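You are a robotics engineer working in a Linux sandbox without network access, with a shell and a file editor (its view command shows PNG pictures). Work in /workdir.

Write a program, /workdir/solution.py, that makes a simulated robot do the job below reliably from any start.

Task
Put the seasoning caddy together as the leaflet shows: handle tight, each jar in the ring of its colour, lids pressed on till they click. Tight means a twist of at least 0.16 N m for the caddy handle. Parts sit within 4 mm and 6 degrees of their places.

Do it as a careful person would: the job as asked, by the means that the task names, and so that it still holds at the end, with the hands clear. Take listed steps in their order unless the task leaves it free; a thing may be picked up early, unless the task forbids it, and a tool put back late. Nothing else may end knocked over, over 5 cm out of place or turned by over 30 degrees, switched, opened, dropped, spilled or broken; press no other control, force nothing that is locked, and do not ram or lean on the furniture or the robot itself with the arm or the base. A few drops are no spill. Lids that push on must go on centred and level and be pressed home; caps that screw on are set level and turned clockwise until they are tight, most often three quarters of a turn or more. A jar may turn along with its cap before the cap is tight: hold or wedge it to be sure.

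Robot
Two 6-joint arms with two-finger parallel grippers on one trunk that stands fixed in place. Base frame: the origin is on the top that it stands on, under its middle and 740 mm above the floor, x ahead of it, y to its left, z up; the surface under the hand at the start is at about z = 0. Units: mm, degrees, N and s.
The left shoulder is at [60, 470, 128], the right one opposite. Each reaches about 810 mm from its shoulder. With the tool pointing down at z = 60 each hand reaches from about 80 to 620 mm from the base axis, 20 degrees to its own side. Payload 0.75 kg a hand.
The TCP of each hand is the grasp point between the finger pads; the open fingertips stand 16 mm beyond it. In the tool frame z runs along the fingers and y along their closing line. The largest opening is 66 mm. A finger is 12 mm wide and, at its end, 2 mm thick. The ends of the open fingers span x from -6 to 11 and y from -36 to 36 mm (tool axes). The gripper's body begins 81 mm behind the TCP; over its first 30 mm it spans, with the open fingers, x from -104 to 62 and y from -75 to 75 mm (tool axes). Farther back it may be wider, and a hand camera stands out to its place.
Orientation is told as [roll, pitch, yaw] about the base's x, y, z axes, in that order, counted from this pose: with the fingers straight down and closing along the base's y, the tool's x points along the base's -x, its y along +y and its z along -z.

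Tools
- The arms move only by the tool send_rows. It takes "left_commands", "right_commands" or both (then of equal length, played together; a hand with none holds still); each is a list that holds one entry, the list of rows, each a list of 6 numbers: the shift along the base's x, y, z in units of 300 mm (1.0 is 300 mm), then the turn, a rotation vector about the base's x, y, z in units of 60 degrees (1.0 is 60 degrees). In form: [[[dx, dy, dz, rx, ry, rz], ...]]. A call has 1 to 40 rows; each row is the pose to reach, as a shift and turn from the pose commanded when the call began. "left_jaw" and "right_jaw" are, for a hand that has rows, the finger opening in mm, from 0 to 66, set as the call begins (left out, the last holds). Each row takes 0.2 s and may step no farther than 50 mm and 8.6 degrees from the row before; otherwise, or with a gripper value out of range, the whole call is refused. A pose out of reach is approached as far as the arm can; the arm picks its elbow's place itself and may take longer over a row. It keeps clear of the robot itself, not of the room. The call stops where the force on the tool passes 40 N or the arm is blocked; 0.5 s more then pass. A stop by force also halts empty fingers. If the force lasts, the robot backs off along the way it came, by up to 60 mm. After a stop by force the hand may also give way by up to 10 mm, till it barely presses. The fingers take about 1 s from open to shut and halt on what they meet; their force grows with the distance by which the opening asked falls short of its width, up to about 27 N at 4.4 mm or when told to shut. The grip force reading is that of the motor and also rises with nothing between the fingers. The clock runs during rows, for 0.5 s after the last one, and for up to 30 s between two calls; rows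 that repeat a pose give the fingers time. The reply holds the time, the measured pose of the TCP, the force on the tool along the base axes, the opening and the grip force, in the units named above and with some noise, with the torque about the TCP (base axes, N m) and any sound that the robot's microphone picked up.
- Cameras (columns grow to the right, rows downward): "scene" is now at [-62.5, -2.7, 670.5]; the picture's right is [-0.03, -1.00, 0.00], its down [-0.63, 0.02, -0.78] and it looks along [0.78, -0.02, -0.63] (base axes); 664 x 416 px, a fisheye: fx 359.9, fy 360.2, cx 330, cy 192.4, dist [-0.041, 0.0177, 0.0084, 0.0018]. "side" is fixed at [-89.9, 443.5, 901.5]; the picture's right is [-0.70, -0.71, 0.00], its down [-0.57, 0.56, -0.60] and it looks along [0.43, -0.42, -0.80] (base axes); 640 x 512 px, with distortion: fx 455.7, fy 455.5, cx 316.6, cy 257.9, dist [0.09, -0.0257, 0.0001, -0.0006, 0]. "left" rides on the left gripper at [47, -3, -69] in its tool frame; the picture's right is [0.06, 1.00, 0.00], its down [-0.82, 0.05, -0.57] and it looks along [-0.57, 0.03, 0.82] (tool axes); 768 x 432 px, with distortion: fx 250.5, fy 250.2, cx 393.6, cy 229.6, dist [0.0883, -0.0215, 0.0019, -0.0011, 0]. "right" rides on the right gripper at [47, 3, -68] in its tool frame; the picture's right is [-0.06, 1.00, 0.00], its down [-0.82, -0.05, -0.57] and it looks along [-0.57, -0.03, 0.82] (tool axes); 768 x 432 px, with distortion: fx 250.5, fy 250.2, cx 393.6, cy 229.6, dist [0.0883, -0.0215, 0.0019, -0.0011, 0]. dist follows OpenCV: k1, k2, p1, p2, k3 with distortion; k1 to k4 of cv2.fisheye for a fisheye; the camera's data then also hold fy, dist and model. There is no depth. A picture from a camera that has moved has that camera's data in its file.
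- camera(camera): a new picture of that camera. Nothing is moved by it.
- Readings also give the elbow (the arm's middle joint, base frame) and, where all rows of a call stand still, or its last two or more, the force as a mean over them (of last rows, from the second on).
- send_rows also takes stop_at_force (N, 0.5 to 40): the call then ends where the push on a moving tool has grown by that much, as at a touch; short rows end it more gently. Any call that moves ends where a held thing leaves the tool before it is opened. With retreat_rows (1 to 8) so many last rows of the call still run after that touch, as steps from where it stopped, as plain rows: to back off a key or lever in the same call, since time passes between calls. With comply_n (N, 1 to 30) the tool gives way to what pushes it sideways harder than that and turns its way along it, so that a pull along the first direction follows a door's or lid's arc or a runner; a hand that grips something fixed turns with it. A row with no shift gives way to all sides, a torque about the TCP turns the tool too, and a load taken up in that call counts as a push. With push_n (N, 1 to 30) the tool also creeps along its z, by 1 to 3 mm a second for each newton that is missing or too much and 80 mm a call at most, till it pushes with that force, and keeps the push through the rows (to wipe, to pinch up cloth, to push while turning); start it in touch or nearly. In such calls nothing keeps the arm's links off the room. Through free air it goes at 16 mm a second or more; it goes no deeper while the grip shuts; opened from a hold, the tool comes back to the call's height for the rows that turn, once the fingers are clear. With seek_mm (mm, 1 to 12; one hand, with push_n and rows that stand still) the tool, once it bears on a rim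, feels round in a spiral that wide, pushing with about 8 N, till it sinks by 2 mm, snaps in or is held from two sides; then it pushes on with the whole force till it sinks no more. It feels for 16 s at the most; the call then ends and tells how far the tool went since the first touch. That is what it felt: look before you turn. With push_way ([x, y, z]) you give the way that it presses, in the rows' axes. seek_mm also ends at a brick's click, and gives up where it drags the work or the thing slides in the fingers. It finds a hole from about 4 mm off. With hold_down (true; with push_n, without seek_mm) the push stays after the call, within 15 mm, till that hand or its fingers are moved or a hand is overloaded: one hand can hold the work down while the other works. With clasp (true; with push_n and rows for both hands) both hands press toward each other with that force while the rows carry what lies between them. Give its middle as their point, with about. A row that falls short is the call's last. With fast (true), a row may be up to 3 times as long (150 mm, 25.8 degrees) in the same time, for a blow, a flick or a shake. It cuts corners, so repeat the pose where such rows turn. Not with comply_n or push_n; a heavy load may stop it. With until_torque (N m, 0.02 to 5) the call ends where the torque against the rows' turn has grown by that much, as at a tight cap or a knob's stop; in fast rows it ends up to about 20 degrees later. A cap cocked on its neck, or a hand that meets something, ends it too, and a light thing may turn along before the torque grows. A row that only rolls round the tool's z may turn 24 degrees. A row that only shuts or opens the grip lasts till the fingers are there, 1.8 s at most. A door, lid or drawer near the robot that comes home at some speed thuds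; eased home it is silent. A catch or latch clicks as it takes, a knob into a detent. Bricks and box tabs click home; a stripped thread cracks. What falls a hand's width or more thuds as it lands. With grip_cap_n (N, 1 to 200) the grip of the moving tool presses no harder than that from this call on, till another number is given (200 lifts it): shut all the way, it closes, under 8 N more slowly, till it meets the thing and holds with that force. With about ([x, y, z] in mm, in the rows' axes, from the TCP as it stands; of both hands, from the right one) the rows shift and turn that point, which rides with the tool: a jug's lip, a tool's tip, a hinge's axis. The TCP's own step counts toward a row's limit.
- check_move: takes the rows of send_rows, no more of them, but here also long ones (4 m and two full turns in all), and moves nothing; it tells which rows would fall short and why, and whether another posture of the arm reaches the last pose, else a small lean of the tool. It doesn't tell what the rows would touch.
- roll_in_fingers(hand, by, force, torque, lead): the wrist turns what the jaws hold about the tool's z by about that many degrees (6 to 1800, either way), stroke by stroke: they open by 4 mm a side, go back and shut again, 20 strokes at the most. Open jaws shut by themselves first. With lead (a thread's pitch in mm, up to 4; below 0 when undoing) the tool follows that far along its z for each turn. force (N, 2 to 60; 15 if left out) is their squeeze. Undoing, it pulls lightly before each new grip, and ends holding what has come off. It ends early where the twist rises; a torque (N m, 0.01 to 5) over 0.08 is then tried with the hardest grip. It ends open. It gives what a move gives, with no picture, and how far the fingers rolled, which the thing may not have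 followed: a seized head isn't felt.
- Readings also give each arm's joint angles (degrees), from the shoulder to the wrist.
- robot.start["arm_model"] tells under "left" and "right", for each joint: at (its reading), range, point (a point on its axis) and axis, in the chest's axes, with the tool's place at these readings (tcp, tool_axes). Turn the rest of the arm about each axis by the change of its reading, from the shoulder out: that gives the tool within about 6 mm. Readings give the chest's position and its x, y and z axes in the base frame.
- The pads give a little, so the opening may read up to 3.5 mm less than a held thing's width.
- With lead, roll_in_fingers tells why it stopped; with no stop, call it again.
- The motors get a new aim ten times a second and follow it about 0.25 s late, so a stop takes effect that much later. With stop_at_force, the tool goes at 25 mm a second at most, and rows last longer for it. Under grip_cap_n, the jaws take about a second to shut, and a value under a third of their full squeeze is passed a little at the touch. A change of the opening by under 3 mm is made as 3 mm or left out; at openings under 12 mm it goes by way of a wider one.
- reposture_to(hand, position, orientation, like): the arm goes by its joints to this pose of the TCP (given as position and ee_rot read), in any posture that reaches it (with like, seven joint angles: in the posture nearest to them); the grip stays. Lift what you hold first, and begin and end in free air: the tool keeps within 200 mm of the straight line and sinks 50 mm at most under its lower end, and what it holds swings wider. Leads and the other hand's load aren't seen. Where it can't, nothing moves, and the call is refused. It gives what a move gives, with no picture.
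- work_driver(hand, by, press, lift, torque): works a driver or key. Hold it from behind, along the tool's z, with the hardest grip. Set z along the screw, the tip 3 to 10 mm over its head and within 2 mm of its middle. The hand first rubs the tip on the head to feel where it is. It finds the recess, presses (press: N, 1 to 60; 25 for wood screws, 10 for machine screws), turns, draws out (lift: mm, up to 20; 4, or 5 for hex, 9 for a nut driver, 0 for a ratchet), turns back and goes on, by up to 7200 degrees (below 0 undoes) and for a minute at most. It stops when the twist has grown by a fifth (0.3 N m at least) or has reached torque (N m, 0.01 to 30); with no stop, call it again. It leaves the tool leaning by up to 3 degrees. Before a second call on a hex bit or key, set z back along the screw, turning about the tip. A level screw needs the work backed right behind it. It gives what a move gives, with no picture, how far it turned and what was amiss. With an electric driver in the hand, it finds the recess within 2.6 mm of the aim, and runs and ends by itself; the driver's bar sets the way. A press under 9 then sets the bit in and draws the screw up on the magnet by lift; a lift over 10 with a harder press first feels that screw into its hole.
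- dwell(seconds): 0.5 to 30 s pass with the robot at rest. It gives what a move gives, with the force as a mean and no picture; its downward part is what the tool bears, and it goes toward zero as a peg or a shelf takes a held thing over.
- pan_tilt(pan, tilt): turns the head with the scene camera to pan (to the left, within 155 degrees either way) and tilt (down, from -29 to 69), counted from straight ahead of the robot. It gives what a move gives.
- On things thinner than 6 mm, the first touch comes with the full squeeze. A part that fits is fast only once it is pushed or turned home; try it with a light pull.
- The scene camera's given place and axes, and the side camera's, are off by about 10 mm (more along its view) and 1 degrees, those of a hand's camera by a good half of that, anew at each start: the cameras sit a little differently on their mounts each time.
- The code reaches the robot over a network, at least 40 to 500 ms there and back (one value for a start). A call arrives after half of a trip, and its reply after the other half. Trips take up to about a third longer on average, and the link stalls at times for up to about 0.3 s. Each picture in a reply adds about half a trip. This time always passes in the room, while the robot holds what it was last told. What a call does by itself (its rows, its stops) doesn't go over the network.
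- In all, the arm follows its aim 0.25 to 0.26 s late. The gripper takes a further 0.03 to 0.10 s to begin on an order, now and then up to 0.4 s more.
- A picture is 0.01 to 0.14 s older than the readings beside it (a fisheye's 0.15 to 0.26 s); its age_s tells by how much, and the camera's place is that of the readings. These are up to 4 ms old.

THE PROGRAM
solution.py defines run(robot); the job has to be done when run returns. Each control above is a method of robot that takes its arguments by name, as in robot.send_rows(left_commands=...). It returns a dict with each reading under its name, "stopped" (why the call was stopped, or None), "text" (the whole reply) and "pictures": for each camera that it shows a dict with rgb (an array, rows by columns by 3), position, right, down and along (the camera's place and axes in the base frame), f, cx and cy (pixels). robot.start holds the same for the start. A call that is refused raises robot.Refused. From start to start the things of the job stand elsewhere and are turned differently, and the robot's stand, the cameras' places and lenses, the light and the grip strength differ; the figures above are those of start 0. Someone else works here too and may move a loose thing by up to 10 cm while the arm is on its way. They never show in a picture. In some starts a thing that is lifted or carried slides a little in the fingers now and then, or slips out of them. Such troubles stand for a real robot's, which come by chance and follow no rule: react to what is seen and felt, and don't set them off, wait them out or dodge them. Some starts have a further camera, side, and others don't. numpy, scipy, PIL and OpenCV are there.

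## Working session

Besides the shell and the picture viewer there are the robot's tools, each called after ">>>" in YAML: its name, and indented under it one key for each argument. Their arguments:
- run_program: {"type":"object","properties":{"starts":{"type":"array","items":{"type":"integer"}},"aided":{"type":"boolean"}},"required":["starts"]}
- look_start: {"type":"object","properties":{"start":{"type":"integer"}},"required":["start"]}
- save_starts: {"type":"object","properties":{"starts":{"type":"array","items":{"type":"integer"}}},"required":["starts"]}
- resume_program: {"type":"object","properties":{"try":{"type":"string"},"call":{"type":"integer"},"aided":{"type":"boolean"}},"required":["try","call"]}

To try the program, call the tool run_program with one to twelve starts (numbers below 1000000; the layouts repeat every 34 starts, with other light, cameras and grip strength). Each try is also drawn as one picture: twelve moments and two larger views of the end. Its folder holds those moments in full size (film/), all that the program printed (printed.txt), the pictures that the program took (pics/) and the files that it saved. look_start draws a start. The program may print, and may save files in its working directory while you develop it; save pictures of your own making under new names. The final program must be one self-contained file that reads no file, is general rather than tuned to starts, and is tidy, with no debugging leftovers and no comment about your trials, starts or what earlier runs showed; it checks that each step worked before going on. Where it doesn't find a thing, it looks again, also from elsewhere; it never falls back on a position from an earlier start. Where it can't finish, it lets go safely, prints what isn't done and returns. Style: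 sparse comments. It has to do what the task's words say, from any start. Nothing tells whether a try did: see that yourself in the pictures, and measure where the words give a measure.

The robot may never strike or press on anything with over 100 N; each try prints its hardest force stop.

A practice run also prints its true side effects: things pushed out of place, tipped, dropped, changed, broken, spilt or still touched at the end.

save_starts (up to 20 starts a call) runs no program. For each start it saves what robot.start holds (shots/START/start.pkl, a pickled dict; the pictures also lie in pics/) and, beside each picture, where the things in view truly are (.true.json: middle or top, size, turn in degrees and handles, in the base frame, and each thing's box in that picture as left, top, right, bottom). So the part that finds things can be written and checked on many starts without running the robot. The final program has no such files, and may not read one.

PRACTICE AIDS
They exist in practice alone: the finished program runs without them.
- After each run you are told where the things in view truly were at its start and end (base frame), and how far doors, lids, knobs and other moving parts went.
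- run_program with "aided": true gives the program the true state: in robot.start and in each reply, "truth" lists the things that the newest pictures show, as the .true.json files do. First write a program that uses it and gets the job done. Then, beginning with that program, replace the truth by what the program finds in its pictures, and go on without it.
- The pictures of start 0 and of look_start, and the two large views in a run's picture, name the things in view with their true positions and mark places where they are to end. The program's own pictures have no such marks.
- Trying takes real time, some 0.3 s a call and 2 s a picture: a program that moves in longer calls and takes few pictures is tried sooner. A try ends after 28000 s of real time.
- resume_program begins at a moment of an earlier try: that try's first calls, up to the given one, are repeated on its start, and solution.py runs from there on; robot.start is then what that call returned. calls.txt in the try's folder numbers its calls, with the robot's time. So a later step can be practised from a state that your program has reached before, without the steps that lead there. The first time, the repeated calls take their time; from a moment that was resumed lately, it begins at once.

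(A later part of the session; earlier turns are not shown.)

```bash
cd /workdir && cat src/i_scout.py; cat build.py
```

```text
class Scout(Cell):
    """Calibrates the arms, finds the things and keeps track of them."""

    LOOSE = [JAR] * 4 + [LID] * 4 + [SPACER] * 4 + [HANDLE] + [SPOON] * 4

    def __init__(self, robot):
        super().__init__(robot)
        self.plate = self.base = self.rack = self.rig = None
        self.table = None  # its bounds in x and y
        self.rings = {}  # their places on the plate, by colour

    def glance(self, pan, tilt):
        """Rough places of the plate, the base and the leaflet, from the head."""
        self.robot.pan_tilt(pan=pan, tilt=tilt)
        self.robot.dwell(seconds=0.5)
        head = View(self.robot.camera(camera="scene")["pictures"]["scene"])
        yaws = range(-45, 45, 6)
        score, plate = find_board(PLATE, [flat(0, 0, z, a) for a in yaws for z in (26, 46)], [head], patch((160, 480), (-480, 480), 80))
        spots = patch((160, 480), (-480, 480), 10)
        spots = spots[norm(spots[:, :2] - plate[:2, 3]) > 170]
        red = np.nan_to_num(head.tint(spots[:, None] + grid(80, 20) + BOARD_TOP * UP)[..., 0])
        spot = spots[np.minimum(red, np.percentile(red, 95)).mean(1).argmax()]
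        base = find_board(BASE, [flat(0, 0, plate[2, 3] - 36, a) for a in yaws], [head], [spot])[1]
        leaflet = find_board(LEAFLET, [flat(0, 0, 0, a) @ LEAFLET_LEAN for a in (-4, 0, 4)], [head], patch((460, 540), (-320, 320), 80))[1]
        dbg('glance', score, plate[:3, 3], base[:3, 3], (leaflet @ inverse(LEAFLET_LEAN))[:3, 3])  #DBG
        if score < 0.35:
            raise Retry("the plate is not to be seen")
        self.plate = Thing(PLATE, flat(*plate[:2, 3], MAT_TOP + 26, yaw_of(plate)))
        self.base = Thing(BASE, flat(*base[:2, 3], 0, yaw_of(base)))
        self.things = self.all_of(TRUNK, ARM_FOOT) + [self.plate, self.base]
        self.set_room(shifted(leaflet, [-20, 0, 0]), base[1, 3] + 25)

    def set_room(self, leaflet, middle):
        """Places the leaflet, and the walls about the table's middle."""
        self.things = [thing for thing in self.things if thing.kind not in (LEAFLET, WALLS)]
        self.things += [Thing(LEAFLET, leaflet), Thing(WALLS, flat((leaflet @ inverse(LEAFLET_LEAN))[0, 3], middle))]
        self.table = (80, 620), (middle - 620, middle + 600)

    def sight(self, view, thing, wide=False):
        """Enters a view of the plate or the base into the calibration."""
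        M = self.rig.place_of(thing.mark)
        points = carry(M, 80 * np.c_[np.r_[CORNERS, SIDES], np.zeros(8)])
        view.unmask()
        self.rig.forget(view, thing.mark)
        local = carry(inverse(view.pose), points)
        if view.sees(view.pixels(local)).sum() < 3 or local[:, 2].min() < 50 or norm(local).mean() > 420:
            return False
        if wide:
            turns = [M @ flat(0, 0, z, a) for a in range(-12, 13, 4) for z in (-12, 0, 12)]
            M = search(thing.kind.shape, turns, [view], grid(66, 3), 2.5)[1]
        fit = Fit(thing.kind.shape, M, [view], [20, 20, 20, 5, 5, 5], (9, 7, 5, 3, 2, 1.5) if wide else (4, 3, 2, 1.5))
        if wide: dbg('sight', view.arm.side, thing.name, fit.share, fit.count)  #DBG
        if fit.share > (0.65 if thing is self.plate else 0.5):
            self.rig.add(view, thing.mark, fit)
            return True
        return False

    def refit(self, views):
        for _ in range(2):
            for view, thing in itertools.product(views, (self.plate, self.base)):
                self.sight(view, thing)
            self.rig.solve()
        for thing in (self.plate, self.base):
            thing.pose = self.rig.place_of(thing.mark)
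        dbg('refit', np.sort(self.rig.strain)[::-1].round(), self.arms[0].errors, self.arms[1].errors)  #DBG

    def calibrate(self):
        """Each hand looks at the plate and at the base with its wrist turned in many ways."""
        self.rig, views = Rig(self.arms), []
        for thing in (self.plate, self.base):
            thing.mark = self.rig.mark(thing.pose)
        for arm in sorted(self.arms, key=lambda arm: norm(arm.shoulder - self.plate.pose[:3, 3])):
            good = 0
            for thing, count in zip(sorted((self.plate, self.base), key=lambda thing: norm(arm.shoulder - thing.pose[:3, 3])), (5, 2)):
                middle = self.rig.place_of(thing.mark)[:3, 3]
                T = np.concatenate([self.vantages(arm, middle, distance, (-30, -10, 10, 28)) for distance in (250, 300)])
                for goal in spread_out(arm, T, count):
                    self.travel(arm, goal, 66)
                    views.append(self.shoot(arm))
                    if self.sight(views[-1], thing, wide=True):
                        self.rig.solve()
                        good += 1
            if good < 3:
                raise Retry("too few good views to calibrate the " + arm.side + " hand")
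        self.refit(views)
        if np.median(self.rig.strain) > 30:
            raise Retry("the views of the plate and the base don't agree")
        return views

    def survey(self, nudge=0.0):
        """Pictures of the whole table."""
        views = []
        for arm in sorted(self.arms, key=lambda arm: arm.parked):
            for row, out in enumerate((40, 250, 460)):
                for x in (170, 330, 490)[::(-1) ** row]:
                    target = np.array([x, self.base.pose[1, 3] + np.sign(arm.shoulder[1]) * (out + nudge), 0])
                    views += self.look(target, 270, (nudge, nudge), [arm])
        return views

    def fill_in(self, views):
        """Adds views of the places that fewer than two of these show."""
        spots, views = patch(*self.table, 30) + 30 * UP, list(views)
        clear = gaps(self.all_of(WALLS, LEAFLET, ARM_FOOT, TRUNK), spots) > 15
        spots = spots[clear & (tops(self.things, spots) <= MAT_TOP) & (spots[:, 0] < 570)]
        for _ in range(8):
            spots = spots[np.sum([shows(view, spots) for view in views], 0) < 2]
            crowd = norm(spots[:, None] - spots) < 90
            if not len(spots) or crowd.sum(1).max() < 3:
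                break
            crowd = crowd[crowd.sum(1).argmax()]
            new = self.look(spots[crowd].mean(0) * [1, 1, 0], 290, 60 * SIDES[len(views) % 4])
            dbg('fill in', len(spots), spots[crowd].mean(0), len(new))  #DBG
            views, spots = views + new, spots if new and shows(new[0], spots[crowd]).any() else spots[~crowd]
        return views

    def take_stock(self):
        """Finds everything that the job needs."""
        for arm in self.arms[::-1]:
            self.park(arm)
        for pan, tilt in ((0, 58), (12, 50), (-12, 50)):
            try:
                self.glance(pan, tilt)
                views = self.calibrate()
                break
            except Retry:
                dbg('RETRY calibration')  #DBG
                for arm in self.arms:
                    arm.errors = np.zeros(18)
                    self.park(arm)
        else:
            raise GiveUp("the plate and the base were not found")
        self.floor = 135.0
        views += self.survey()
        self.refit(views)
        self.find_fixtures(views)
        self.read_plate(views)
        self.find_missing(self.fill_in(views))
        self.find_all(*self.LOOSE)
        self.floor = 85.0

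    def find_fixtures(self, views):
        turns = [flat(0, 0, 0, a) for a in range(-12, 13, 4)]
        mat = find_board(MAT, turns, views, grid(80, 80) + self.plate.pose[:3, 3] * [1, 1, 0])[1]
        spots = [spot for spot in patch((360, 520), (-560, 480), 80) if norm(spot - mat[:3, 3]) > 280]
        score, rack = find_board(RACK, turns, views, spots)
        if score < 0.3:
            raise GiveUp("the spoons' rack was not found")
        leaflet = find_board(LEAFLET, [self.all_of(LEAFLET)[0].pose], views, [np.array([20, 0, 0])])[1]
        self.set_room(leaflet, rack[1, 3] + 285)
        self.rack = Thing(RACK, rack)
        self.things += [Thing(MAT, mat), self.rack]

    def read_plate(self, views):
        """Turns the plate's frame so that the orange ring has its place in the leaflet, and notes the rings' colours."""
        best = watchers(views, self.plate.pose[:3, 3], [], 6)
        tints = [mean_tint(best, carry(self.plate.pose, circle(30.5, 0, *ring)[:, :3])) for ring in RINGS]
        colours = [COLOURS[i] for i in match_colours(np.array(tints), RING_TINTS)]
        quarters = colours.index("orange") - 1
        self.plate.pose = self.plate.pose @ flat(0, 0, 0, 90 * quarters)
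        self.rings = dict(zip(np.roll(colours, -quarters), RINGS))
        self.base.pose = self.base.pose @ flat(0, 0, 0, -90 * round((yaw_of(self.base.pose) + 90) / 90))
        dbg('plate', yaw_of(self.plate.pose), 'base', yaw_of(self.base.pose), list(map(str, self.rings)))  #DBG

    def missing(self):
        kinds = list(self.LOOSE)
        for thing in self.all_of(*kinds):
            kinds.remove(thing.kind)
        return kinds

    def missing_colours(self):
        return [colour for colour in COLOURS if colour not in [jar.colour for jar in self.all_of(JAR)]]

    def occupant(self, kind, seat):
        """The thing of this kind that stands on a seat, well or badly."""
        return next((thing for thing in self.all_of(kind) if norm(thing.middle - carry(seat.pose, kind.middle)) < 20), None)

    def look_on(self, seat, kind, views):
        """The thing of this kind that these views show on a seat, if any."""
        best = watchers(views, carry(seat.pose, (kind.high[2] - 2) * UP), self.things, 5)
        on_plate = kind is SPOON and seat.on is self.plate
        if best:
            best = [yellowed(view) for view in best] if on_plate else best
            score, M = examine(kind, [seat.pose], best, 4)
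            if kind is SPOON:
                turned = examine(kind, seat.pose @ pose(spin(2, np.arange(15, 360, 15))), best, 4, guesses=3)
                score, M = turned if turned[0] > score + 0.08 else (score, M)
            elif kind is JAR:
                score, M = examine_jar(M, best, self.things)
            dbg('seated', kind.name, score, apart(M, seat.pose), versus(kind, M))  #DBG
            if score > (0.24 if kind is SPOON else 0.4) and (not on_plate or max(bowl_contrast(M, view) for view in best) > 12):
                return M

    def find_missing(self, views, bounds=None):
        """Enters the loose things that these views show and that aren't known yet."""
        for seat in [Seat(self.rack, flat(*hole, MAT_TOP, 180)) for hole in RACK_HOLES]:
            M = self.look_on(seat, SPOON, views) if SPOON in self.missing() and not self.occupant(SPOON, seat) else None
            if M is not None:
                self.things.append(Thing(SPOON, M))
                self.things[-1].seat = seat
        found = hunt([kind for kind in self.missing() if kind is not SPOON], views, *(bounds or self.table), self.things)
        found = [thing for thing in found if thing.kind is not JAR or nearest_colour(thing.tint) in self.missing_colours()]
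        jars, free = [thing for thing in found if thing.kind is JAR], [COLOURS.index(colour) for colour in self.missing_colours()]
        for jar, i in zip(jars, match_colours(np.array([jar.tint for jar in jars]).reshape(-1, 2), FILL_TINTS[free])):
            jar.colour = COLOURS[free[i]]
        for thing in found: dbg('found', thing.name, getattr(thing, 'colour', ''), thing.score, thing.middle, lean_of(thing.pose))  #DBG
        self.things += found
        for jar in jars:
            if jar.score < 0.62 or lean_of(jar.pose) > 1:
                others = [thing for thing in self.things if thing is not jar]
                best = watchers(views + self.look_about(jar.middle), jar.middle + 12 * UP, others, 7)
                jar.pose = examine_jar(jar.pose, best, others)[1] if best else jar.pose
        if self.missing_colours():
            self.find_strays(views, bounds or self.table)

    def find_strays(self, views, bounds):
        """Enters the jars that don't stand on the table, each after a second look."""
        for colour, M in stray_jars(views, *bounds, self.things):
            if colour in self.missing_colours():
                fresh = unexplained(self.look_about(carry(M, JAR.middle)), self.things)
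                score, M = examine(JAR, [M], fresh, 2) if fresh else (0, M)
                dbg('second look', colour, score, carry(M, JAR.middle), lean_of(M), versus(JAR, M))  #DBG
                if score > 0.42:
                    self.things.append(Thing(JAR, M))
                    self.things[-1].colour = colour

    def look_about(self, middle):
        return [view for aside in ((-90, 0), (50, 90), (50, -90)) for view in self.look(middle * [1, 1, 0], 280, aside)]

    def find_near(self, middle, views):
        self.find_missing(views, [np.clip([at - 150, at + 150], *ends) for at, ends in zip(middle, self.table)])

    def find_again(self, thing):
        """Looks for a thing that isn't where it was thought to be: on its seat, then near that place."""
        views = self.look_about(thing.middle)
        self.things.remove(thing)
        if thing.done:
            thing.done, thing.seat.thing = False, None
        M = self.look_on(thing.seat, thing.kind, views) if thing.seat and thing.seat.on else None
        if M is None:
            return self.find_near(thing.middle, views)
        thing.pose = M
        self.things.append(thing)

    def find_all(self, *kinds):
        if SPOON in kinds and SPOON in self.missing():
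            self.find_near(self.rack.pose[:3, 3], self.look_about(self.rack.pose[:3, 3]))
        for nudge in (50, -50):
            if set(kinds) & set(self.missing()):
                self.find_missing(self.fill_in(self.survey(nudge)))

    def move_caddy(self, M):
        """Notes a new pose of the base; what is built on it goes along."""
        change = levelled(M @ inverse(self.base.pose))
        for thing in self.things:
            if thing.done or thing is self.base:
                thing.pose = change @ thing.pose

    def caddy(self):
        """The board that shows best where the caddy is, and its look."""
        shown, loads = self.plate if self.plate.done else self.base, [arm.load for arm in self.arms]
        things = [thing for thing in self.all_of(*self.LOOSE) if thing not in loads and norm(thing.middle - shown.pose[:3, 3]) < 200]
        return shown, Pile(shown, LABELS * self.plate.done, things)

    def find_large(self, thing):
        """Looks anew for the loose plate or for the caddy."""
        loose = thing is self.plate and not thing.done
        shown, shape = (thing, PLATE.shape) if loose else self.caddy()
        views = self.look_about(shown.pose[:3, 3])
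        turns = [shown.pose @ flat(0, 0, 0, a) for a in range(-42, 45, 6)]
        score, M = find_board(Kind(shown.name, shape, shown.kind.solids), turns, views, grid(80, 80))
        dbg('find_large', shown.name, score, apart(M, shown.pose))  #DBG
        if score < 0.4:
            raise Retry("the " + shown.name + " is not to be seen", thing)
        if loose:
            shown.pose = M
        else:
            self.move_caddy(M @ inverse(shown.pose) @ self.base.pose)


def spread_out(arm, T, count):
    """Some of these poses that differ most at the wrist, in the order of its roll."""
    if not len(T):
        return T
    q = arm.joints(T)[:, 3:] * [1, 1, 0.25]
    picks = [np.argmax(norm(q - q.mean(0)))]
    while len(picks) < min(count, len(T)):
        picks.append(np.argmax(norm(q[:, None] - q[picks]).min(1)))
    return T[sorted(picks, key=lambda i: -q[i, 2] * np.sign(arm.q[5]))]


# build.py final | build.py dbg [runs/X/ck_N.pkl [dev/experiment.py]]
import glob,sys,re
src=''.join(open(f).read() for f in sorted(glob.glob('/workdir/src/[a-z]_*.py')))
dbg=open('/workdir/dev/dbg.py').read()
open('/workdir/dev/lib.py','w').write(src+'\n'+dbg)
if len(sys.argv)>1:
    if sys.argv[1]=='final': src=''.join(l for l in src.splitlines(True) if not l.rstrip().endswith('#DBG'))
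    else:
        src+='\n'+dbg+'\nimport sys; sys.path.insert(0,"/workdir/dev")\nfrom rec import Rec\nRESUME=%r\n'%('/workdir/'+sys.argv[2] if len(sys.argv)>2 and sys.argv[2]!='-' else None)
        src+=open('/workdir/dev/x3.py').read()+(open(sys.argv[3]).read() if len(sys.argv)>3 else '')
    compile(src,'solution.py','exec')
    open('/workdir/solution.py','w').write(src.rstrip()+'\n')
```

```bash
cd /workdir && ls runs | tail -15; ls runs/043_start220 | head; sed -n 640,740p runs/043_start220/calls.txt | cut -c1-220
```

```text
041_start156
041_start167
042_start148
043_start208
043_start210
043_start211
043_start213
043_start214
043_start217
043_start219
043_start220
043_start221
043_start225
043_start229
043_start234
calls.txt
film
film.png
pics
printed.txt
solution.py
640 1101.1 s send_rows
641 1102.2 s send_rows
642 1103.5 s send_rows
643 1104.8 s send_rows
644 1106.1 s send_rows
645 1107.2 s send_rows
646 1108.2 s send_rows
647 1109.5 s send_rows
648 1111.3 s send_rows
649 1113.4 s send_rows
650 1113.6 s camera
651 1118.8 s send_rows
652 1119.0 s camera
653 1120.4 s send_rows
654 1122.1 s send_rows
655 1123.2 s send_rows
656 1124.6 s send_rows
657 1126.2 s send_rows
658 1132.6 s send_rows
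659 1132.8 s camera
660 1134.8 s send_rows
661 1136.5 s send_rows
662 1138.2 s send_rows
663 1139.3 s send_rows
664 1140.4 s send_rows
665 1141.5 s send_rows
666 1143.3 s send_rows
667 1144.4 s send_rows
668 1145.5 s send_rows
669 1146.6 s send_rows
670 1147.5 s send_rows
671 1147.7 s camera
672 1149.8 s send_rows
673 1151.5 s send_rows
674 1153.2 s send_rows
675 1154.9 s send_rows
676 1156.0 s send_rows
677 1157.1 s send_rows
678 1158.2 s send_rows
679 1159.9 s send_rows
680 1161.1 s send_rows
681 1162.2 s send_rows
682 1163.3 s send_rows
683 1165.0 s send_rows
684 1166.7 s send_rows
685 1167.8 s send_rows
686 1168.9 s send_rows
687 1170.2 s send_rows
688 1171.9 s send_rows
689 1173.0 s send_rows
690 1174.1 s send_rows
691 1175.2 s send_rows
692 1176.2 s send_rows
693 1176.3 s camera
694 1178.3 s send_rows
695 1180.0 s send_rows
696 1181.8 s send_rows
697 1183.5 s send_rows
698 1184.6 s send_rows
699 1185.7 s send_rows
700 1186.8 s send_rows
701 1187.9 s send_rows
702 1189.6 s send_rows
703 1191.3 s send_rows
704 1193.0 s send_rows
705 1194.2 s send_rows
706 1195.3 s send_rows
707 1196.4 s send_rows
708 1197.5 s send_rows
709 1199.2 s send_rows
710 1200.3 s send_rows
711 1201.4 s send_rows
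712 1202.5 s send_rows
713 1203.6 s send_rows
714 1205.3 s send_rows
715 1207.0 s send_rows
716 1208.8 s send_rows
717 1209.9 s send_rows
718 1211.0 s send_rows
719 1212.1 s send_rows
720 1213.4 s send_rows
721 1214.7 s send_rows
722 1216.1 s send_rows
723 1217.2 s send_rows
724 1218.2 s send_rows
725 1219.3 s send_rows
726 1220.5 s send_rows
727 1221.4 s send_rows
728 1222.7 s send_rows
729 1224.5 s send_rows
730 1227.0 s send_rows
731 1227.3 s camera
732 1234.6 s send_rows
733 1234.8 s camera
734 1236.2 s send_rows
735 1238.0 s send_rows
736 1239.6 s send_rows
737 1241.3 s send_rows
738 1242.4 s send_rows
739 1243.8 s send_rows
740 1245.5 s send_rows
```

```bash
cd /workdir && cat src/b_arm.py src/g_cell.py
```

```text
# ---------------------------------------------------------------- arms

ELBOW_SET, UPPER_RISE, FOREARM, WRIST_TO_TCP = 59.55, 300.0, 300.0, 199.8
JOINT_LOW = np.array([-170.0, -100, 24, -100, 14, -167])
JOINT_HIGH = np.array([170.0, 67, 174, 100, 122, 167])
JOINT_PLAY = np.array([0.25, 0.54, 0.47, 0.12, 0.13, 0.29])
JOINT_GIVE = np.array([0.4, 0.54, 0.56, 1.0, 1.8, 1.8])  # degrees a N m
BUMP = 12.0  # N, more than the joints' friction shows


def forward(q):
    """The tool's pose from the shoulder for joint angles q."""
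    q = np.asarray(q, float)
    upper = spin(2, q[..., 0]) @ spin(1, q[..., 1])
    fore = upper @ spin(1, q[..., 2])
    R = fore @ spin(2, q[..., 3]) @ spin(1, q[..., 4]) @ spin(2, q[..., 5])
    return pose(R, upper @ [ELBOW_SET, 0, UPPER_RISE] + fore[..., 2] * FOREARM + R[..., 2] * WRIST_TO_TCP)


def backward(T):
    """Joint angles for poses from the shoulder; the elbow's is negative beyond reach."""
    wrist = T[..., :3, 3] - T[..., :3, 2] * WRIST_TO_TCP
    out, high = norm(wrist[..., :2]), wrist[..., 2]
    upper, bent = np.hypot(ELBOW_SET, UPPER_RISE), np.arctan2(ELBOW_SET, UPPER_RISE)
    cosine = (out ** 2 + high ** 2 - upper ** 2 - FOREARM ** 2) / (2 * upper * FOREARM)
    fold = np.arccos(np.clip(cosine, -1, 1))
    lift = np.arctan2(out, high) - np.arctan2(FOREARM * np.sin(fold), upper + FOREARM * np.cos(fold)) - bent
    q0, q1, q2 = bearing(wrist), np.degrees(lift), np.degrees(fold + bent)
    W = np.swapaxes(spin(2, q0) @ spin(1, q1 + q2), -1, -2) @ T[..., :3, :3]
    q5 = np.degrees(np.arctan2(W[..., 2, 1], -W[..., 2, 0]))
    return np.stack([q0, q1, q2 - 500 * np.maximum(cosine - 1, 0), bearing(W[..., :3, 2]), lean_of(W), q5], -1)


def sag(q):
    """By how much the joints' aims must differ from q to bear the arm's weight."""
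    upper, fore = np.sin(np.radians([q[..., 1] + 11.2, q[..., 1] + q[..., 2]]))
    tool = forward(q * [0, 1, 1, 1, 1, 1])[..., 0, 2]
    elbow = 0.55 * fore + 0.2 * tool
    return -np.stack([0 * tool, 0.85 * upper + elbow, elbow, 0 * tool, 0.3 * tool, 0 * tool], -1)


def straight(A, B, step=20.0, angle=6.0):
    """Poses along a straight line, without the first."""
    shift, rotation = B[:3, 3] - A[:3, 3], twist(B @ inverse(A))[3:]
    n = int(max(norm(shift) / step, norm(rotation) / angle)) + 1
    t = np.arange(1, n + 1)[:, None] / n
    return pose(turn(t * rotation) @ A[:3, :3], A[:3, 3] + t * shift)


class Arm:
    """One arm. Poses are true ones: the readings put right by the calibration."""

    SPREAD = np.array([0.8, 0.6, 0.6, 2.5, 2.5, 3.5, 5.0, 4.0, 6.0, 0.6, 0.6, 0.6,
                       1.5, 1.5, 0.5, 0.1, 0.1, 0.1])

    def __init__(self, robot, side):
        self.robot, self.side = robot, side
        start = robot.start
        self.shoulder = np.add(start["arm_model"][side]["point"][1], start["chest position"])
        self.errors = np.zeros(18)  # joint offsets, camera mount, shoulder mount
        self.note(start)
        self.anchor()
        self.lens = inverse(self.read_pose(start)) @ camera_pose(start["pictures"][side])
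        self.load, self.grip = None, None  # the thing held, and its pose in the tool's frame
        self.parked, self.clicked = False, False

    def read_pose(self, reply):
        R = Rotation.from_euler("xyz", reply[self.side + "_ee_rot"], degrees=True).as_matrix()
        return pose(R @ DOWNWARD, reply[self.side + "_position"])

    def note(self, reply):
        self.q = backward(shifted(self.read_pose(reply), -self.shoulder))
        self.width, self.force = reply[self.side + "_width"], np.array(reply[self.side + "_contact_force"])
        self.clock = reply["clock"]  #DBG

    def tool_at(self, q, errors=None):
        errors = self.errors if errors is None else errors
        return shifted(untwist(errors[12:]) @ forward(q + errors[:6]), self.shoulder)

    def mount(self, errors=None):
        errors = self.errors if errors is None else errors
        return pose(turn(errors[9:12]) @ self.lens[:3, :3], self.lens[:3, 3] + errors[6:9])

    @property
    def tool(self):
        return self.tool_at(self.q)

    def joints(self, T):
        q = backward(inverse(untwist(self.errors[12:])) @ shifted(T, -self.shoulder)) - self.errors[:6]
        q[..., 5] = wrap(q[..., 5])
        return q

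    def slack(self, T):
        """How many degrees the tightest joint has to spare at these poses."""
        q = self.joints(T)
        return np.minimum(q - JOINT_LOW, JOINT_HIGH - q).min(-1)

    def within_reach(self, T, pull=0.0):
        """The pose, drawn toward the middle of the arm's range as far as needed, and then some."""
        out = (T[:3, 3] - self.shoulder) * [1, 1, 0]
        options = shifted(T, np.arange(0, 200, 5)[:, None] * unit(out) * np.sign(350 - norm(out)))
        return options[min(np.argmax(self.slack(options) > -1) + int(pull / 5), 39)]

    def route(self, A, B):
        """Poses from A to B by the joints, with a load kept as level as the arm allows."""
        ends = self.joints(np.array([A, B]))
        steps = np.abs(apart(*(self.tool_at(np.linspace(*ends, 13)[part]) for part in (slice(1, 13), slice(12)))))
        t = np.linspace(0, 1, int(12 * max(norm(steps[:, :3]).max() / 44, norm(steps[:, 3:]).max() / 7.6)) + 2)[1:, None]
        path = self.tool_at(ends[0] + t * (ends[1] - ends[0]))
        if self.load:
            axes = path[:, :3, :3] @ self.grip[:3, 2]
            wanted = unit((1 - t) * (A[:3, :3] @ self.grip[:3, 2]) + t * axes[-1])
            righting = np.array([swing(a, b) for a, b in zip(axes, wanted)])
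            for share in (1, 0.6, 0.3) if norm(righting).max() < 60 else ():
                level = pose(turn(share * righting) @ path[:, :3, :3], path[:, :3, 3])
                if self.load.kind is JAR or self.slack(level).min() > -1.5:
                    return level
        return path

    def aims_for(self, joints):
        """The aims that lead through these joint angles, each joint aimed ahead by its friction band."""
        last, aims = self.meant, [self.aim]
        lead = self.aim - last - sag(last)
        for q in joints:
            moves = np.abs(q - last) > 0.04
            lead = np.where(moves, np.sign(q - last) * JOINT_PLAY, lead * [0, 1, 1, 1, 1, 1])
            last = np.where(moves, q, last)
            aim = last + sag(last) + lead
            step = apart(forward(aim), forward(aims[-1]))
            aims += list(np.linspace(aims[-1], aim, int(max(norm(step[:3]) / 47, norm(step[3:]) / 8.2)) + 2)[1:])
        return np.array(aims[1:])

    def send(self, aims, jaw=None, learn=0.0):
        """Plays the aims as rows. A share of the miss, in free air, is put down to the aim lying elsewhere."""
        T, origin = forward(aims), forward(self.aim)
        rows = np.c_[(T[:, :3, 3] - origin[:3, 3]) / 300, twist(T @ inverse(origin))[:, 3:] / 60]
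        options = {self.side + "_commands": [rows.round(6).tolist()]}
        if jaw is not None:
            options[self.side + "_jaw"] = float(np.clip(jaw, 0, 66))
        expected = self.q
        for middle in aims - sag(aims):
            expected = np.clip(expected, middle - JOINT_PLAY, middle + JOINT_PLAY)
        try:
            reply = self.robot.send_rows(**options)
        except self.robot.Refused as why:
            raise Retry(f"a move was refused: {why}")
        self.note(reply)
        self.clicked |= "snap" in reply["text"] or "click" in reply["text"]
        self.aim = aims[-1] + learn * (self.q - expected)
        dbg(self.side, len(rows), 'learn', learn, 'miss', apart(forward(self.q), forward(expected)), 'dq', 10 * (self.q - expected), 'q', self.q, 'F', self.force, 'w', self.width, reply['stopped'] or '', to='arm')  #DBG
        if reply["stopped"] or "out of reach" in reply["text"]:
            self.anchor()
        return reply

    def anchor(self):
        """Takes up the aim anew after the robot has set it by itself."""
        self.aim, self.meant, self.landings = self.q + sag(self.q), self.q, 0

    def run(self, joints, jaw=None, learn=1.0, pressing=False):
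        if np.minimum(joints - JOINT_LOW, JOINT_HIGH - joints).min() < -6:
            raise Retry("a pose is out of reach")
        aims, self.meant = self.aims_for(joints), joints[-1]
        if learn == 1:
            self.landings = 0
        for part in np.array_split(aims, (len(aims) + 39) // 40):
            reply = self.send(part, jaw, learn)
            if reply["stopped"] and not pressing:
                raise Retry("the hand was stopped: " + reply["stopped"])
        return reply

    def follow(self, path, **options):
        return self.run(self.joints(path), **options)

    def rise(self, height, **options):
        goal = self.within_reach(shifted(self.tool, height * UP))
        return self.follow(np.concatenate([straight(self.tool, goal, 15), [goal]]), **options)

    def sink_to(self, T, **options):
        return self.follow(np.concatenate([straight(self.tool_at(self.meant), T, 5), [T]]), learn=0.0, **options)

    def sink(self, depth, **options):
        return self.sink_to(shifted(self.tool_at(self.meant), -depth * UP), **options)

    def roll_to(self, angle):
        """Turns the last joint alone; gives the torque against a clockwise turn."""
        path = np.linspace(self.meant, np.r_[self.meant[:5], angle], int(abs(angle - self.meant[5]) / 8.1) + 2)
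        return self.run(path[1:], learn=0.0)[self.side + "_wrist_torque"][2]

    def push(self, force):
        """Presses straight down by so much more: each joint is aimed as far ahead as it gives."""
        levers = (forward(self.q + np.eye(6))[:, 2, 3] - forward(self.q)[2, 3]) * np.degrees(0.001)
        return self.run(np.tile(self.meant - force * levers * JOINT_GIVE, (2, 1)), learn=0.0, pressing=True)

    def relax(self):
        """Stops pressing, and stays where it is."""
        self.meant, ease = self.q, self.q + sag(self.q)
        return self.send(np.linspace(self.aim, ease, int(np.abs(ease - self.aim).max() / 2) + 2)[1:])

    def set_jaw(self, width):
        return self.send(self.aim[None], width)

    def arrive(self, T, points, within, tries=4, stroke=1.0):
        """Comes down on a pose, always from the same side, till these points of the tool are true to it or it meets something."""
        q = self.joints(T)
        back = self.joints(shifted(T, 12 * UP)) - q
        back = stroke * np.where(back < 0, -1, 1) * np.maximum(np.abs(back), 0.5)
        for attempt in range(tries):
            self.landings += 1
            self.run(q + back * np.array([1, 1, 0.5, 0, 0])[:, None], learn=max(0.9 / self.landings, 0.25))
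            miss = carry(self.tool, points) - carry(T, points)
            dbg('    arrive', miss.mean(0), norm(miss[:, :2]).max())  #DBG
            there = norm(miss[:, :2]).max() < within * (1 + 0.15 * attempt) and np.abs(miss[:, 2]).max() < 3
            if there or miss[:, 2].min() > 3 and self.force[2] > BUMP:
                break


# ---------------------------------------------------------------- moving about

def bent(path, lack):
    """A path, bent at random away from where it lacks room."""
    dice, now, steps = np.random.default_rng(0), lack(path), np.arange(len(path))
    for _ in range(150):
        if now.max() < 1:
            break
        at, width = dice.choice(steps, p=now / now.sum()), dice.integers(4, 25)
        bump = np.interp(steps, [max(at - width, -1), at, min(at + width, steps[-1])], [0, 1, 0])
        trial, new = shifted(path, bump[:, None] * dice.normal(0, 4 + now[at] / 2, 3)), now.copy()
        new[bump > 0] = lack(trial[bump > 0])
        if norm(new) < norm(now):
            path, now = trial, new
    return path


class Cell:
    """The arms and the things around them."""

    def __init__(self, robot):
        self.robot = robot
        self.arms = [Arm(robot, "left"), Arm(robot, "right")]
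        self.things = [Thing(TRUNK, np.eye(4))] + [Thing(ARM_FOOT, flat(*arm.shoulder[:2])) for arm in self.arms]
        self.floor = 150.0  # hands and loads cross the table above this

    def all_of(self, *kinds):
        return [thing for thing in self.things if thing.kind in kinds]

    def other(self, arm):
        return self.arms[arm is self.arms[0]]

    @staticmethod
    def rest_of(arm):
        return arm.shoulder * [0, 0.87, 0] + [290, 0, 250]

    @staticmethod
    def balls(arm, width):
        if not arm.load:
            return hand_balls(width)
        return np.vstack([hand_balls(width), np.pad(carry(arm.grip, arm.load.kind.skin), ((0, 0), (0, 1)))])

    def room(self, arm, T, balls, without=()):
        things = [thing for thing in self.things if thing not in without and thing is not arm.load]
        return clearance(arm, T, balls, things + [Thing(IDLE_HAND, flat(*self.rest_of(self.other(arm))))])

    def ways(self, arm, here, goal, balls):
        """Ways from one pose to another, the lowest first, each as a list of legs."""
        hang = max(T[2, 3] - np.min(carry(T, balls[:, :3])[:, 2] - balls[:, 3]) for T in (here, goal))
        step = apart(goal, here)
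        if norm(step[:2]) < 30 and norm(step[3:]) < 20:
            yield [straight(here, goal, 20)]
        for rise in (0, 25, 50, 80, 120, 160):
            height = max(here[2, 3], goal[2, 3], self.floor + hang) + rise
            for pull in (0, 70, 140):
                up, over = (arm.within_reach(shifted(T, (height - T[2, 3]) * UP), pull) for T in (here, goal))
                yield [straight(here, up, 28), arm.route(up, over), straight(over, goal, 28)]

    def travel(self, arm, goal, jaw=None):
        """Takes the hand over whatever is in the way to a pose."""
        self.park(self.other(arm))
        arm.parked = False
        ends, balls = np.array([arm.tool, goal]), self.balls(arm, max(arm.width, jaw or 0))
        end_room, end_slack = np.minimum(self.room(arm, ends, balls), 10), min(arm.slack(ends).min(), 0)

        def lack(path):
            """By how much each pose is too near to something or too far for the arm."""
            away = [norm(path[:, :2, 3] - T[:2, 3]) + norm(apart(path, T)[:, 3:]) for T in ends]
            wanted = np.minimum(np.min(end_room[:, None] - 2.5 + 0.2 * np.array(away), 0), 18)
            return np.maximum(wanted - self.room(arm, path, balls), 0) + 3 * np.maximum(end_slack - 1.5 - arm.slack(path), 0)

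        tried = []
        for legs in self.ways(arm, *ends, balls):
            rows = np.concatenate([np.concatenate([leg, leg[-1:][:len(leg) > 1]]) for leg in legs])
            path = np.concatenate([straight(A, B, 12) for A, B in zip([ends[0], *rows], rows)])
            tried.append((norm(lack(path)), path))
            if tried[-1][0] == 0:
                break
        else:
            paths = [bent(path, lack) for _, path in sorted(tried, key=lambda entry: entry[0])[:3]]
            rows = min(paths, key=lambda path: lack(path).max())
            dbg('  bent', arm.side, goal[:3, 3], min(t[0] for t in tried), np.array([lack(path).max() for path in paths]))  #DBG
            if lack(rows).max() > 10:
                raise Retry("no free way for the hand")
        arm.follow(rows, jaw=jaw)

    def park(self, arm):
        if arm.parked:
            return
        other = self.other(arm)
        other.parked, was = True, other.parked
        options = pose(tool_turn(np.arange(-180, 180, 20)), self.rest_of(arm))
        fit = (arm.slack(options) > 0) & (self.room(arm, options, hand_balls(66)) > 20)
        try:
            self.travel(arm, options[np.argmin(np.abs(arm.joints(options)[:, 5] - np.clip(arm.q[5], -60, 60)) + 1000 * ~fit)])
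            arm.parked = True
        finally:
            other.parked = was

    def shoot(self, arm):
        reply = self.robot.camera(camera=arm.side)
        DBG['truth'] = reply.get('truth')  #DBG
        return View(reply["pictures"][arm.side], arm)

    def vantages(self, arm, target, distance, pitches=(-40, -25, -10, 5, 20, 35), rolls=(-20, 0, 20)):
        """Free poses from which the camera has the target above the fingers."""
        R = tool_turn(*np.array(list(itertools.product(range(-180, 180, 15), pitches, rolls)), float).T)
        T = pose(R, target - R @ carry(arm.mount(), distance * unit([0, -0.5, 1])))
        T = T[(arm.slack(T) > 4) & (T[:, 2, 3] > self.floor + 15)]
        return T[self.room(arm, T, hand_balls(66)) > 20] if len(T) else T

    def look(self, target, distance=260.0, aside=(0, 0), arms=None):
        """A picture of a place, from above it or from some way aside, by the hand that is better placed."""
        best = (np.inf, None, None)
        for arm in arms or self.arms:
            T = self.vantages(arm, target, distance)
            if len(T):
                q = arm.joints(T)
                cost = norm((T @ arm.mount())[:, :2, 3] - target[:2] - aside) / 3 + 0.15 * np.abs(q[:, 5] - arm.q[5]) + 15 * arm.parked
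                if cost.min() < best[0]:
                    best = (cost.min(), arm, T[cost.argmin()])
        _, arm, T = best
        if not arm:
            return []
        try:
            self.travel(arm, T, None if arm.load else 66)
        except Retry:
            return []
        return [self.shoot(arm)]
```

```bash
cd /workdir && python3 build.py dbg && cat dev/dbg.py dev/x3.py dev/b.sh && cat src/d_shapes.py
```

```text
import pickle
DBG={'out':None,'robot':None,'arm':None}
def _fmt(x):
    if isinstance(x,(np.ndarray,)): return '['+' '.join(f'{v:.1f}'.rstrip('0').rstrip('.').replace('-0','0') if abs(v)<.05 else (f'{v:.1f}' if abs(v)<100 else f'{v:.0f}') for v in x.ravel().astype(float))+']'
    if isinstance(x,(float,np.floating)): return f'{x:.2f}'
    return str(x)
def dbg(*a,to='out'):
    if DBG.get(to): print(getattr(DBG['robot'],'n',''),*map(_fmt,a),file=DBG[to],flush=True)
def overlay(view,items,size=None,zoom=2,gamma=.8):
    im=(255*(view.picture['rgb'][...,::-1]/255.)**gamma).astype(np.uint8); U=[]
    for shape,M in items:
        T=inverse(view.pose)@M; P,_=shape.edges(inverse(T)[:3,3]); U.append(view.pixels(carry(T,P)))
    if size=='auto':
        u=np.clip(U[0],0,im.shape[1::-1]) if len(U[0]) else np.array([[384,216.]]); size=max(np.ptp(u,axis=0).max()*1.3,160); zoom=420/size; o=(u.min(0)+u.max(0))/2-size/2
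    elif size: o=(U[0].min(0)+U[0].max(0))/2-size/2
    else: o=np.zeros(2)
    W=(int(size*zoom+.5),)*2 if size else (int(im.shape[1]*zoom),int(im.shape[0]*zoom))
    im=cv2.warpAffine(im,np.array([[zoom,0,-o[0]*zoom],[0,zoom,-o[1]*zoom]]),W,flags=cv2.INTER_CUBIC)
    for u in U:
        for p,s in zip(u,view.sees(u)): cv2.circle(im,tuple(((p-o)*zoom*16).astype(int).tolist()),14,(255,255,0) if s else (0,0,255),-1,cv2.LINE_AA,4)
    return im
def show(view,tag,*items):
    if DBG['out'] and DBG['robot']:
        im=overlay(view,items,'auto'); s=f"{DBG['robot'].n} {tag}"
        cv2.putText(im,s,(3,14),0,.5,(0,0,0),3); cv2.putText(im,s,(3,14),0,.5,(0,255,255),1)
        cv2.imwrite(f"ov_{DBG['robot'].n:04d}_{tag}.jpg",im)
class _P(pickle.Pickler):
    def persistent_id(s,o):
        if o is DBG['robot']: return 'robot'
        if isinstance(o,Kind): return 'K'+[k for k,v in globals().items() if v is o][0]
        if isinstance(o,type) and globals().get(o.__name__) is o: return 'K'+o.__name__
class _U(pickle.Unpickler):
    def persistent_load(s,i): return DBG['robot'] if i=='robot' else globals()[i[1:]]
def checkpoint(job):
    if DBG['out'] and hasattr(DBG['robot'],'f'):
        with open(f"ck_{DBG['robot'].n}.pkl",'wb') as f: _P(f).dump(job)
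def restore(path):
    return _U(open(path,'rb')).load()
TNAME={'base':'caddy base','plate':'holder plate','spacer':'spacer','handle':'handle','jar':' jar','lid':'lid','spoon':'spoon'}
def versus(kind,M):
    t=DBG.get('truth')
    if not t: return ''
    t=t['things'] if isinstance(t,dict) else t
    c=carry(M,[0,0,(kind.low[2]+kind.high[2])/2]); t=[x for x in t if x['name'].endswith(TNAME[kind.name])]
    if not t: return 'T?'
    x=min(t,key=lambda x:norm(c-x['centre']))
    return 'T'+_fmt(c-x['centre'])+f" tilt {lean_of(M):.0f}/{x['tilt']}"+(f" yaw {wrap(yaw_of(M)-x['yaw'],90):.1f}" if kind.name in('base','plate','spoon') else '')
_run=run
def run(robot):
    import traceback
    robot=Rec(robot); DBG.update(out=open('out.txt','w'),arm=open('arm.txt','w'),robot=robot)
    try:
        if RESUME:
            robot.n=int(RESUME.split('_')[-1][:-4]); job=restore(RESUME)
            if 'experiment' in globals(): experiment(job,robot)
            else:
                try: job.work()
                except (GiveUp,Retry) as why: print('Stop:',why); dbg('STOP',why)
                finally: job.wind_up()
        else: _run(robot)
    except Exception:
        dbg(traceback.format_exc()); print(traceback.format_exc()[-300:])
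    import resource; dbg('mem',resource.getrusage(0).ru_maxrss//1024,'cpu',resource.getrusage(0).ru_utime)
#!/bin/bash
# b.sh run [from [to]]: brief log: plans, retries, number of probes
awk -v a=${2:-0} -v b=${3:-99999} '($1+0>=a && $1+0<=b) || $1 !~ /^[0-9]/' runs/$1/out.txt | sed 's/\.0\b//g; s/  */ /g' | awk '
/ plan /{ if(l) print l, "probes", p; l=$0; gsub(/ hold| cost|plan /,"",l); p=0; next}
/ probe /{p++; next}
/RETRY|STOP|Error|find_large| twist /{ if(l) print l, "probes", p; l=""; p=0; print "   " $0}
END{ if(l) print l, "probes", p}' | cut -c1-${W:-130}
# ---------------------------------------------------------------- shapes

def circle(r, z, x=0.0, y=0.0, gap=2.5):
    count = max(int(2 * np.pi * r / gap), 12)
    a = np.arange(count) * 2 * np.pi / count
    return np.c_[x + r * np.cos(a), y + r * np.sin(a), z + 0 * a, -np.sin(a), np.cos(a), 0 * a]


def stroke(a, b, gap=2.5):
    a, b = np.array(a, float), np.array(b, float)
    count = max(int(norm(b - a) / gap), 1)
    return np.c_[a + (np.arange(count)[:, None] + 0.5) / count * (b - a), np.tile(unit(b - a), (count, 1))]


def square(half, z, x=0.0, y=0.0):
    corners = half * CORNERS + [x, y]
    return [stroke([*a, z], [*b, z], 6) for a, b in zip(corners, np.roll(corners, 1, 0))]


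class Shape:
    manner = None
    sight = np.array([1.0, 2, 4, 7, 11, 16, 22, 30, 40, 52, 66])

    def edges(self, eye, coarse=False):
        """Points and tangents of the edges that show from this eye."""
        lines = self.lines(eye)
        if coarse:
            lines = lines[::len(lines) // 110 + 1]
        ways = unit(eye - lines[:, :3])
        probes = lines[:, None, :3] + ways[:, None] * self.sight[:, None]
        lines = lines[~self.covers(probes).any(1)]
        return lines[:, :3], lines[:, 3:]


class Lathe(Shape):
    """A turned shape: its profile as (radius, height), and the circles that show as edges even off its outline."""

    def __init__(self, profile, rims, at=(0, 0), gap=2.5):
        self.r, self.z = np.array(profile, float).T
        self.at, self.gap = np.r_[at, 0.0], gap
        self.rims = np.vstack([circle(r, z, *at, gap) for r, z in rims])
        normals = np.c_[np.r_[0, np.diff(self.z), 0], np.r_[-1, -np.diff(self.r), 1]]
        self.bends = [(circle(r, z, *at, gap), r, z, normals[i:i + 2]) for i, (r, z) in enumerate(profile) if (r, z) not in rims]

    def lines(self, eye):
        eye, lines = eye - self.at, [self.rims]
        for ring, r, z, normals in self.bends:
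            facing = np.outer((ring[:, :2] - self.at[:2]) @ eye[:2] / r - r, normals[:, 0]) + (eye[2] - z) * normals[:, 1]
            lines.append(ring[facing.prod(1) < 0])
        for r0, r1, z0, z1 in zip(self.r, self.r[1:], self.z, self.z[1:]):
            cosine = (r0 + (eye[2] - z0) * (r1 - r0) / max(z1 - z0, 1e-3)) / (norm(eye[:2]) + 1e-6)
            if z1 - z0 > 0.5 and abs(cosine) < 1:
                gap = self.gap * norm(eye - z0 * UP) / np.sqrt(abs(norm(eye[:2]) ** 2 - r0 ** 2) + 1)
                for a in np.arctan2(eye[1], eye[0]) + np.arccos(cosine) * np.array([1, -1]):
                    way = np.array([np.cos(a), np.sin(a), 0])
                    lines.append(stroke(self.at + r0 * way + z0 * UP, self.at + r1 * way + z1 * UP, gap))
        return np.vstack(lines)

    def covers(self, points):
        points = points - self.at
        return norm(points[..., :2]) < np.interp(points[..., 2], self.z, self.r, 0, 0) - 0.15


class Board(Shape):
    """A board with marks on its top and turned parts that stand on it."""

    def __init__(self, half, low, high, marks=(), posts=()):
        self.half, self.low, self.high, self.posts = half * np.ones(2), low, high, posts
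        self.fixed = np.vstack(square(half, low) + square(half, high) + list(marks))

    def lines(self, eye):
        return np.vstack([self.fixed] + [post.lines(eye) for post in self.posts])

    def covers(self, points):
        height = points[..., 2]
        inside = (np.abs(points[..., :2]) < self.half).all(-1) & (height > self.low) & (height < self.high)
        for post in self.posts:
            inside |= post.covers(points)
        return inside


class Pile(Shape):
    """A thing and some further marks on it, as it shows past the things that stand on it."""

    sight = np.r_[1.0, 2, np.arange(4, 120, 6)]

    def __init__(self, thing, marks, things):
        self.shape, self.pose, self.marks, self.things = thing.kind.shape, thing.pose, marks, things

    def lines(self, eye):
        return np.vstack([self.shape.lines(eye)] + self.marks)

    def covers(self, points):
        return self.shape.covers(points) | (gaps(self.things, carry(self.pose, points), 2.0) < 1.5)


class Spoon(Shape):
    """A stick with half an ellipsoid on top, its hollow toward x. The stick shows from a height on."""

    def __init__(self, shown, r=4.5, top=80, middle=(3.6, 0, 96), half=(7, 10.4, 14.1)):
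        self.stick = Lathe([(r, shown), (r, top)], [(r, shown)])
        self.middle, self.half = np.array(middle, float), np.array(half, float)

    def lines(self, eye):
        eye_ = (eye - self.middle) / self.half
        way, far = unit(eye_), norm(eye_)
        ring = circle(1, 0, gap=0.2).reshape(-1, 2, 3)
        limb = np.sqrt(1 - far ** -2) * ring @ turn(swing(UP, way)).T + [way / far, 0 * way]
        bowl = np.concatenate([np.roll(ring, 1, -1), limb[limb[:, 0, 0] < -0.2]]) * self.half
        return np.vstack([self.stick.lines(eye), np.c_[bowl[:, 0] + self.middle, unit(bowl[:, 1])]])

    def covers(self, points):
        inner = (points - self.middle) / self.half
        return self.stick.covers(points) | (norm(inner) < 0.97) & (inner[..., 0] < 0)


def block(half_x, half_y, low, high, x=0.0, y=0.0, corner=0.0):
    return x, y, (low + high) / 2, half_x, half_y, (high - low) / 2, corner


def drum(r, low, high, x=0.0, y=0.0):
    return block(r, r, low, high, x, y, r)


class Kind:
    """What a thing looks like, at rest and in the hand, and the room it takes."""

    def __init__(self, name, shape, solids, held=None):
        self.name, self.shape, self.held, self.solids = name, shape, held or shape, np.array(solids, float)
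        self.low = (self.solids[:, :3] - self.solids[:, 3:6]).min(0)
        self.high = (self.solids[:, :3] + self.solids[:, 3:6]).max(0)
        self.middle = (self.low + self.high) / 2

    def skin(self):
        """Points over its surface."""
        points = []
        for x, y, z, half_x, half_y, half_z, corner in self.solids:
            rim = circle(half_x, 0, gap=10)[:, :3] if corner == half_x else np.vstack(square((half_x, half_y), 0))[::2, :3]
            points += [rim + [x, y, height] for height in np.linspace(z - half_z, z + half_z, int(half_z / 10) + 2)]
            if half_x > 50:
                points.append(grid(half_x, 18) + [x, y, z - half_z])
        return np.vstack(points)


SIDES = np.array([(1, 0), (0, 1), (-1, 0), (0, -1)], float)
PINS, RINGS, SPOON_HOLES = 80 * CORNERS, 42 * CORNERS, 74 * SIDES
LABELS = [side for corner in CORNERS for side in square((28, 6), 0.2, *corner * [42, 85])]
RACK_HOLES = [(0, y) for y in (-105, -35, 35, 105)]
BOARD_TOP, PLATE_TOP, MAT_TOP = 18.0, 50.0, 10.0
WELL = PLATE_TOP - BOARD_TOP

BASE = Kind("base", Board(94.7, 4.2, 16.6, posts=[Lathe([(2.9, 18), (2.9, 52), (1.8, 54)], [(2.9, 18.2), (1.8, 54)], c) for c in PINS]
                          + [Lathe([(7.9, 18), (7.9, 44), (2.9, 44), (2.9, 60), (1.9, 62)],
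                                   [(7.8, 18), (7.9, 44), (2.8, 44.4), (1.9, 62)])]),
            [block(95, 95, 0, 18), drum(8, 0, 44), drum(3, 0, 62)] + [drum(3, 0, 54, *c) for c in PINS])
PLATE = Kind("plate", Board(93, -6, 0, [circle(r, 0.25, *c, 5) for c in RINGS for r in (27.1, 34)] + [circle(3.9, 0)]
                            + [circle(4.05, 0, *c) for c in PINS] + [circle(5.6, 0, *c) for c in SPOON_HOLES]),
             [block(93, 93, -6, 0)] + [drum(8, -26, 0, *c) for c in SPOON_HOLES])
SPACER = Kind("spacer", Lathe([(7.9, 0), (7.9, 26)], [(7.9, 0), (7.9, 26), (4.3, 0), (4.3, 26)], gap=1.5), [drum(8, 0, 26)])
HANDLE = Kind("handle", Lathe([(8.9, 0), (8.9, 14), (5.9, 22.5), (5.9, 60.3), (13.7, 68.8), (13.7, 90), (10, 93.3)],
                              [(8.9, 0)]),
              [drum(9, 0, 18), drum(6, 0, 70), drum(14, 64, 94)])
JAR = Kind("jar", Lathe([(25.7, 1.5), (25.7, 50)], [(25.7, 1.5), (25.7, 50), (25.9, 66)]), [drum(26.5, 0, 66)],
           Lathe([(25.7, 1.5), (25.7, 50)], [(25.7, 1.5), (25.7, 50), (25.9, 66), (22.7, 66)]))
LID = Kind("lid", Lathe([(22, 0), (22, 6), (26, 6), (26, 11), (8.8, 11), (8.8, 23.5), (7, 26)],
                        [(26, 6), (26, 11), (8.8, 11), (8.8, 23.5)]),
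           [drum(26.5, 0, 12), drum(9, 0, 26)])
SPOON = Kind("spoon", Spoon(29), [drum(4.5, 0, 85), block(4.5, 10.5, 82, 110, corner=4)],
             Lathe([(4.5, 0), (4.5, 40)], [(4.5, 0)], gap=1.0))
JAR.shape.manner = JAR.held.manner = "smooth"
RACK = Kind("rack", Board((14, 125), 10, 37, [circle(5.6, 37, *c) for c in RACK_HOLES] + square((125, 158), MAT_TOP, -95)),
            [block(125, 158, 0, MAT_TOP, -95), block(14, 125, 0, 37)])
MAT = Kind("mat", Board((125, 145), 0, MAT_TOP), [block(125, 145, 0, MAT_TOP)] + [drum(2.5, 0, 22, x, 115) for x in range(-98, 99, 49)])
LEAFLET = Kind("leaflet", Board((148.5, 210.7), -0.5, 0), [block(151, 213, -120, 0)])
LEAFLET_LEAN = flat(0, 0, 6) @ pose(spin(1, -60)) @ flat(148.5, 0)
WALLS = Kind("walls", None, [block(100, 2000, 0, 2000, 305), block(2000, 100, 0, 2000, y=-745), block(300, 100, 0, 2000, y=900)])
TRUNK = Kind("trunk", None, [drum(55, 0, 45), drum(45, 0, 300, -10), drum(90, 250, 800, -60)])
IDLE_HAND = Kind("idle hand", None, [drum(45, -20, 400), drum(115, 65, 400)])
ARM_FOOT = Kind("arm's foot", None, [drum(106, 0, 80), drum(72, 0, 170)])
FOOT_ZONE = Kind("zone that an arm shuns", None, [block(110, 110, 0, 82, corner=90), drum(78, 0, 170)])
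```

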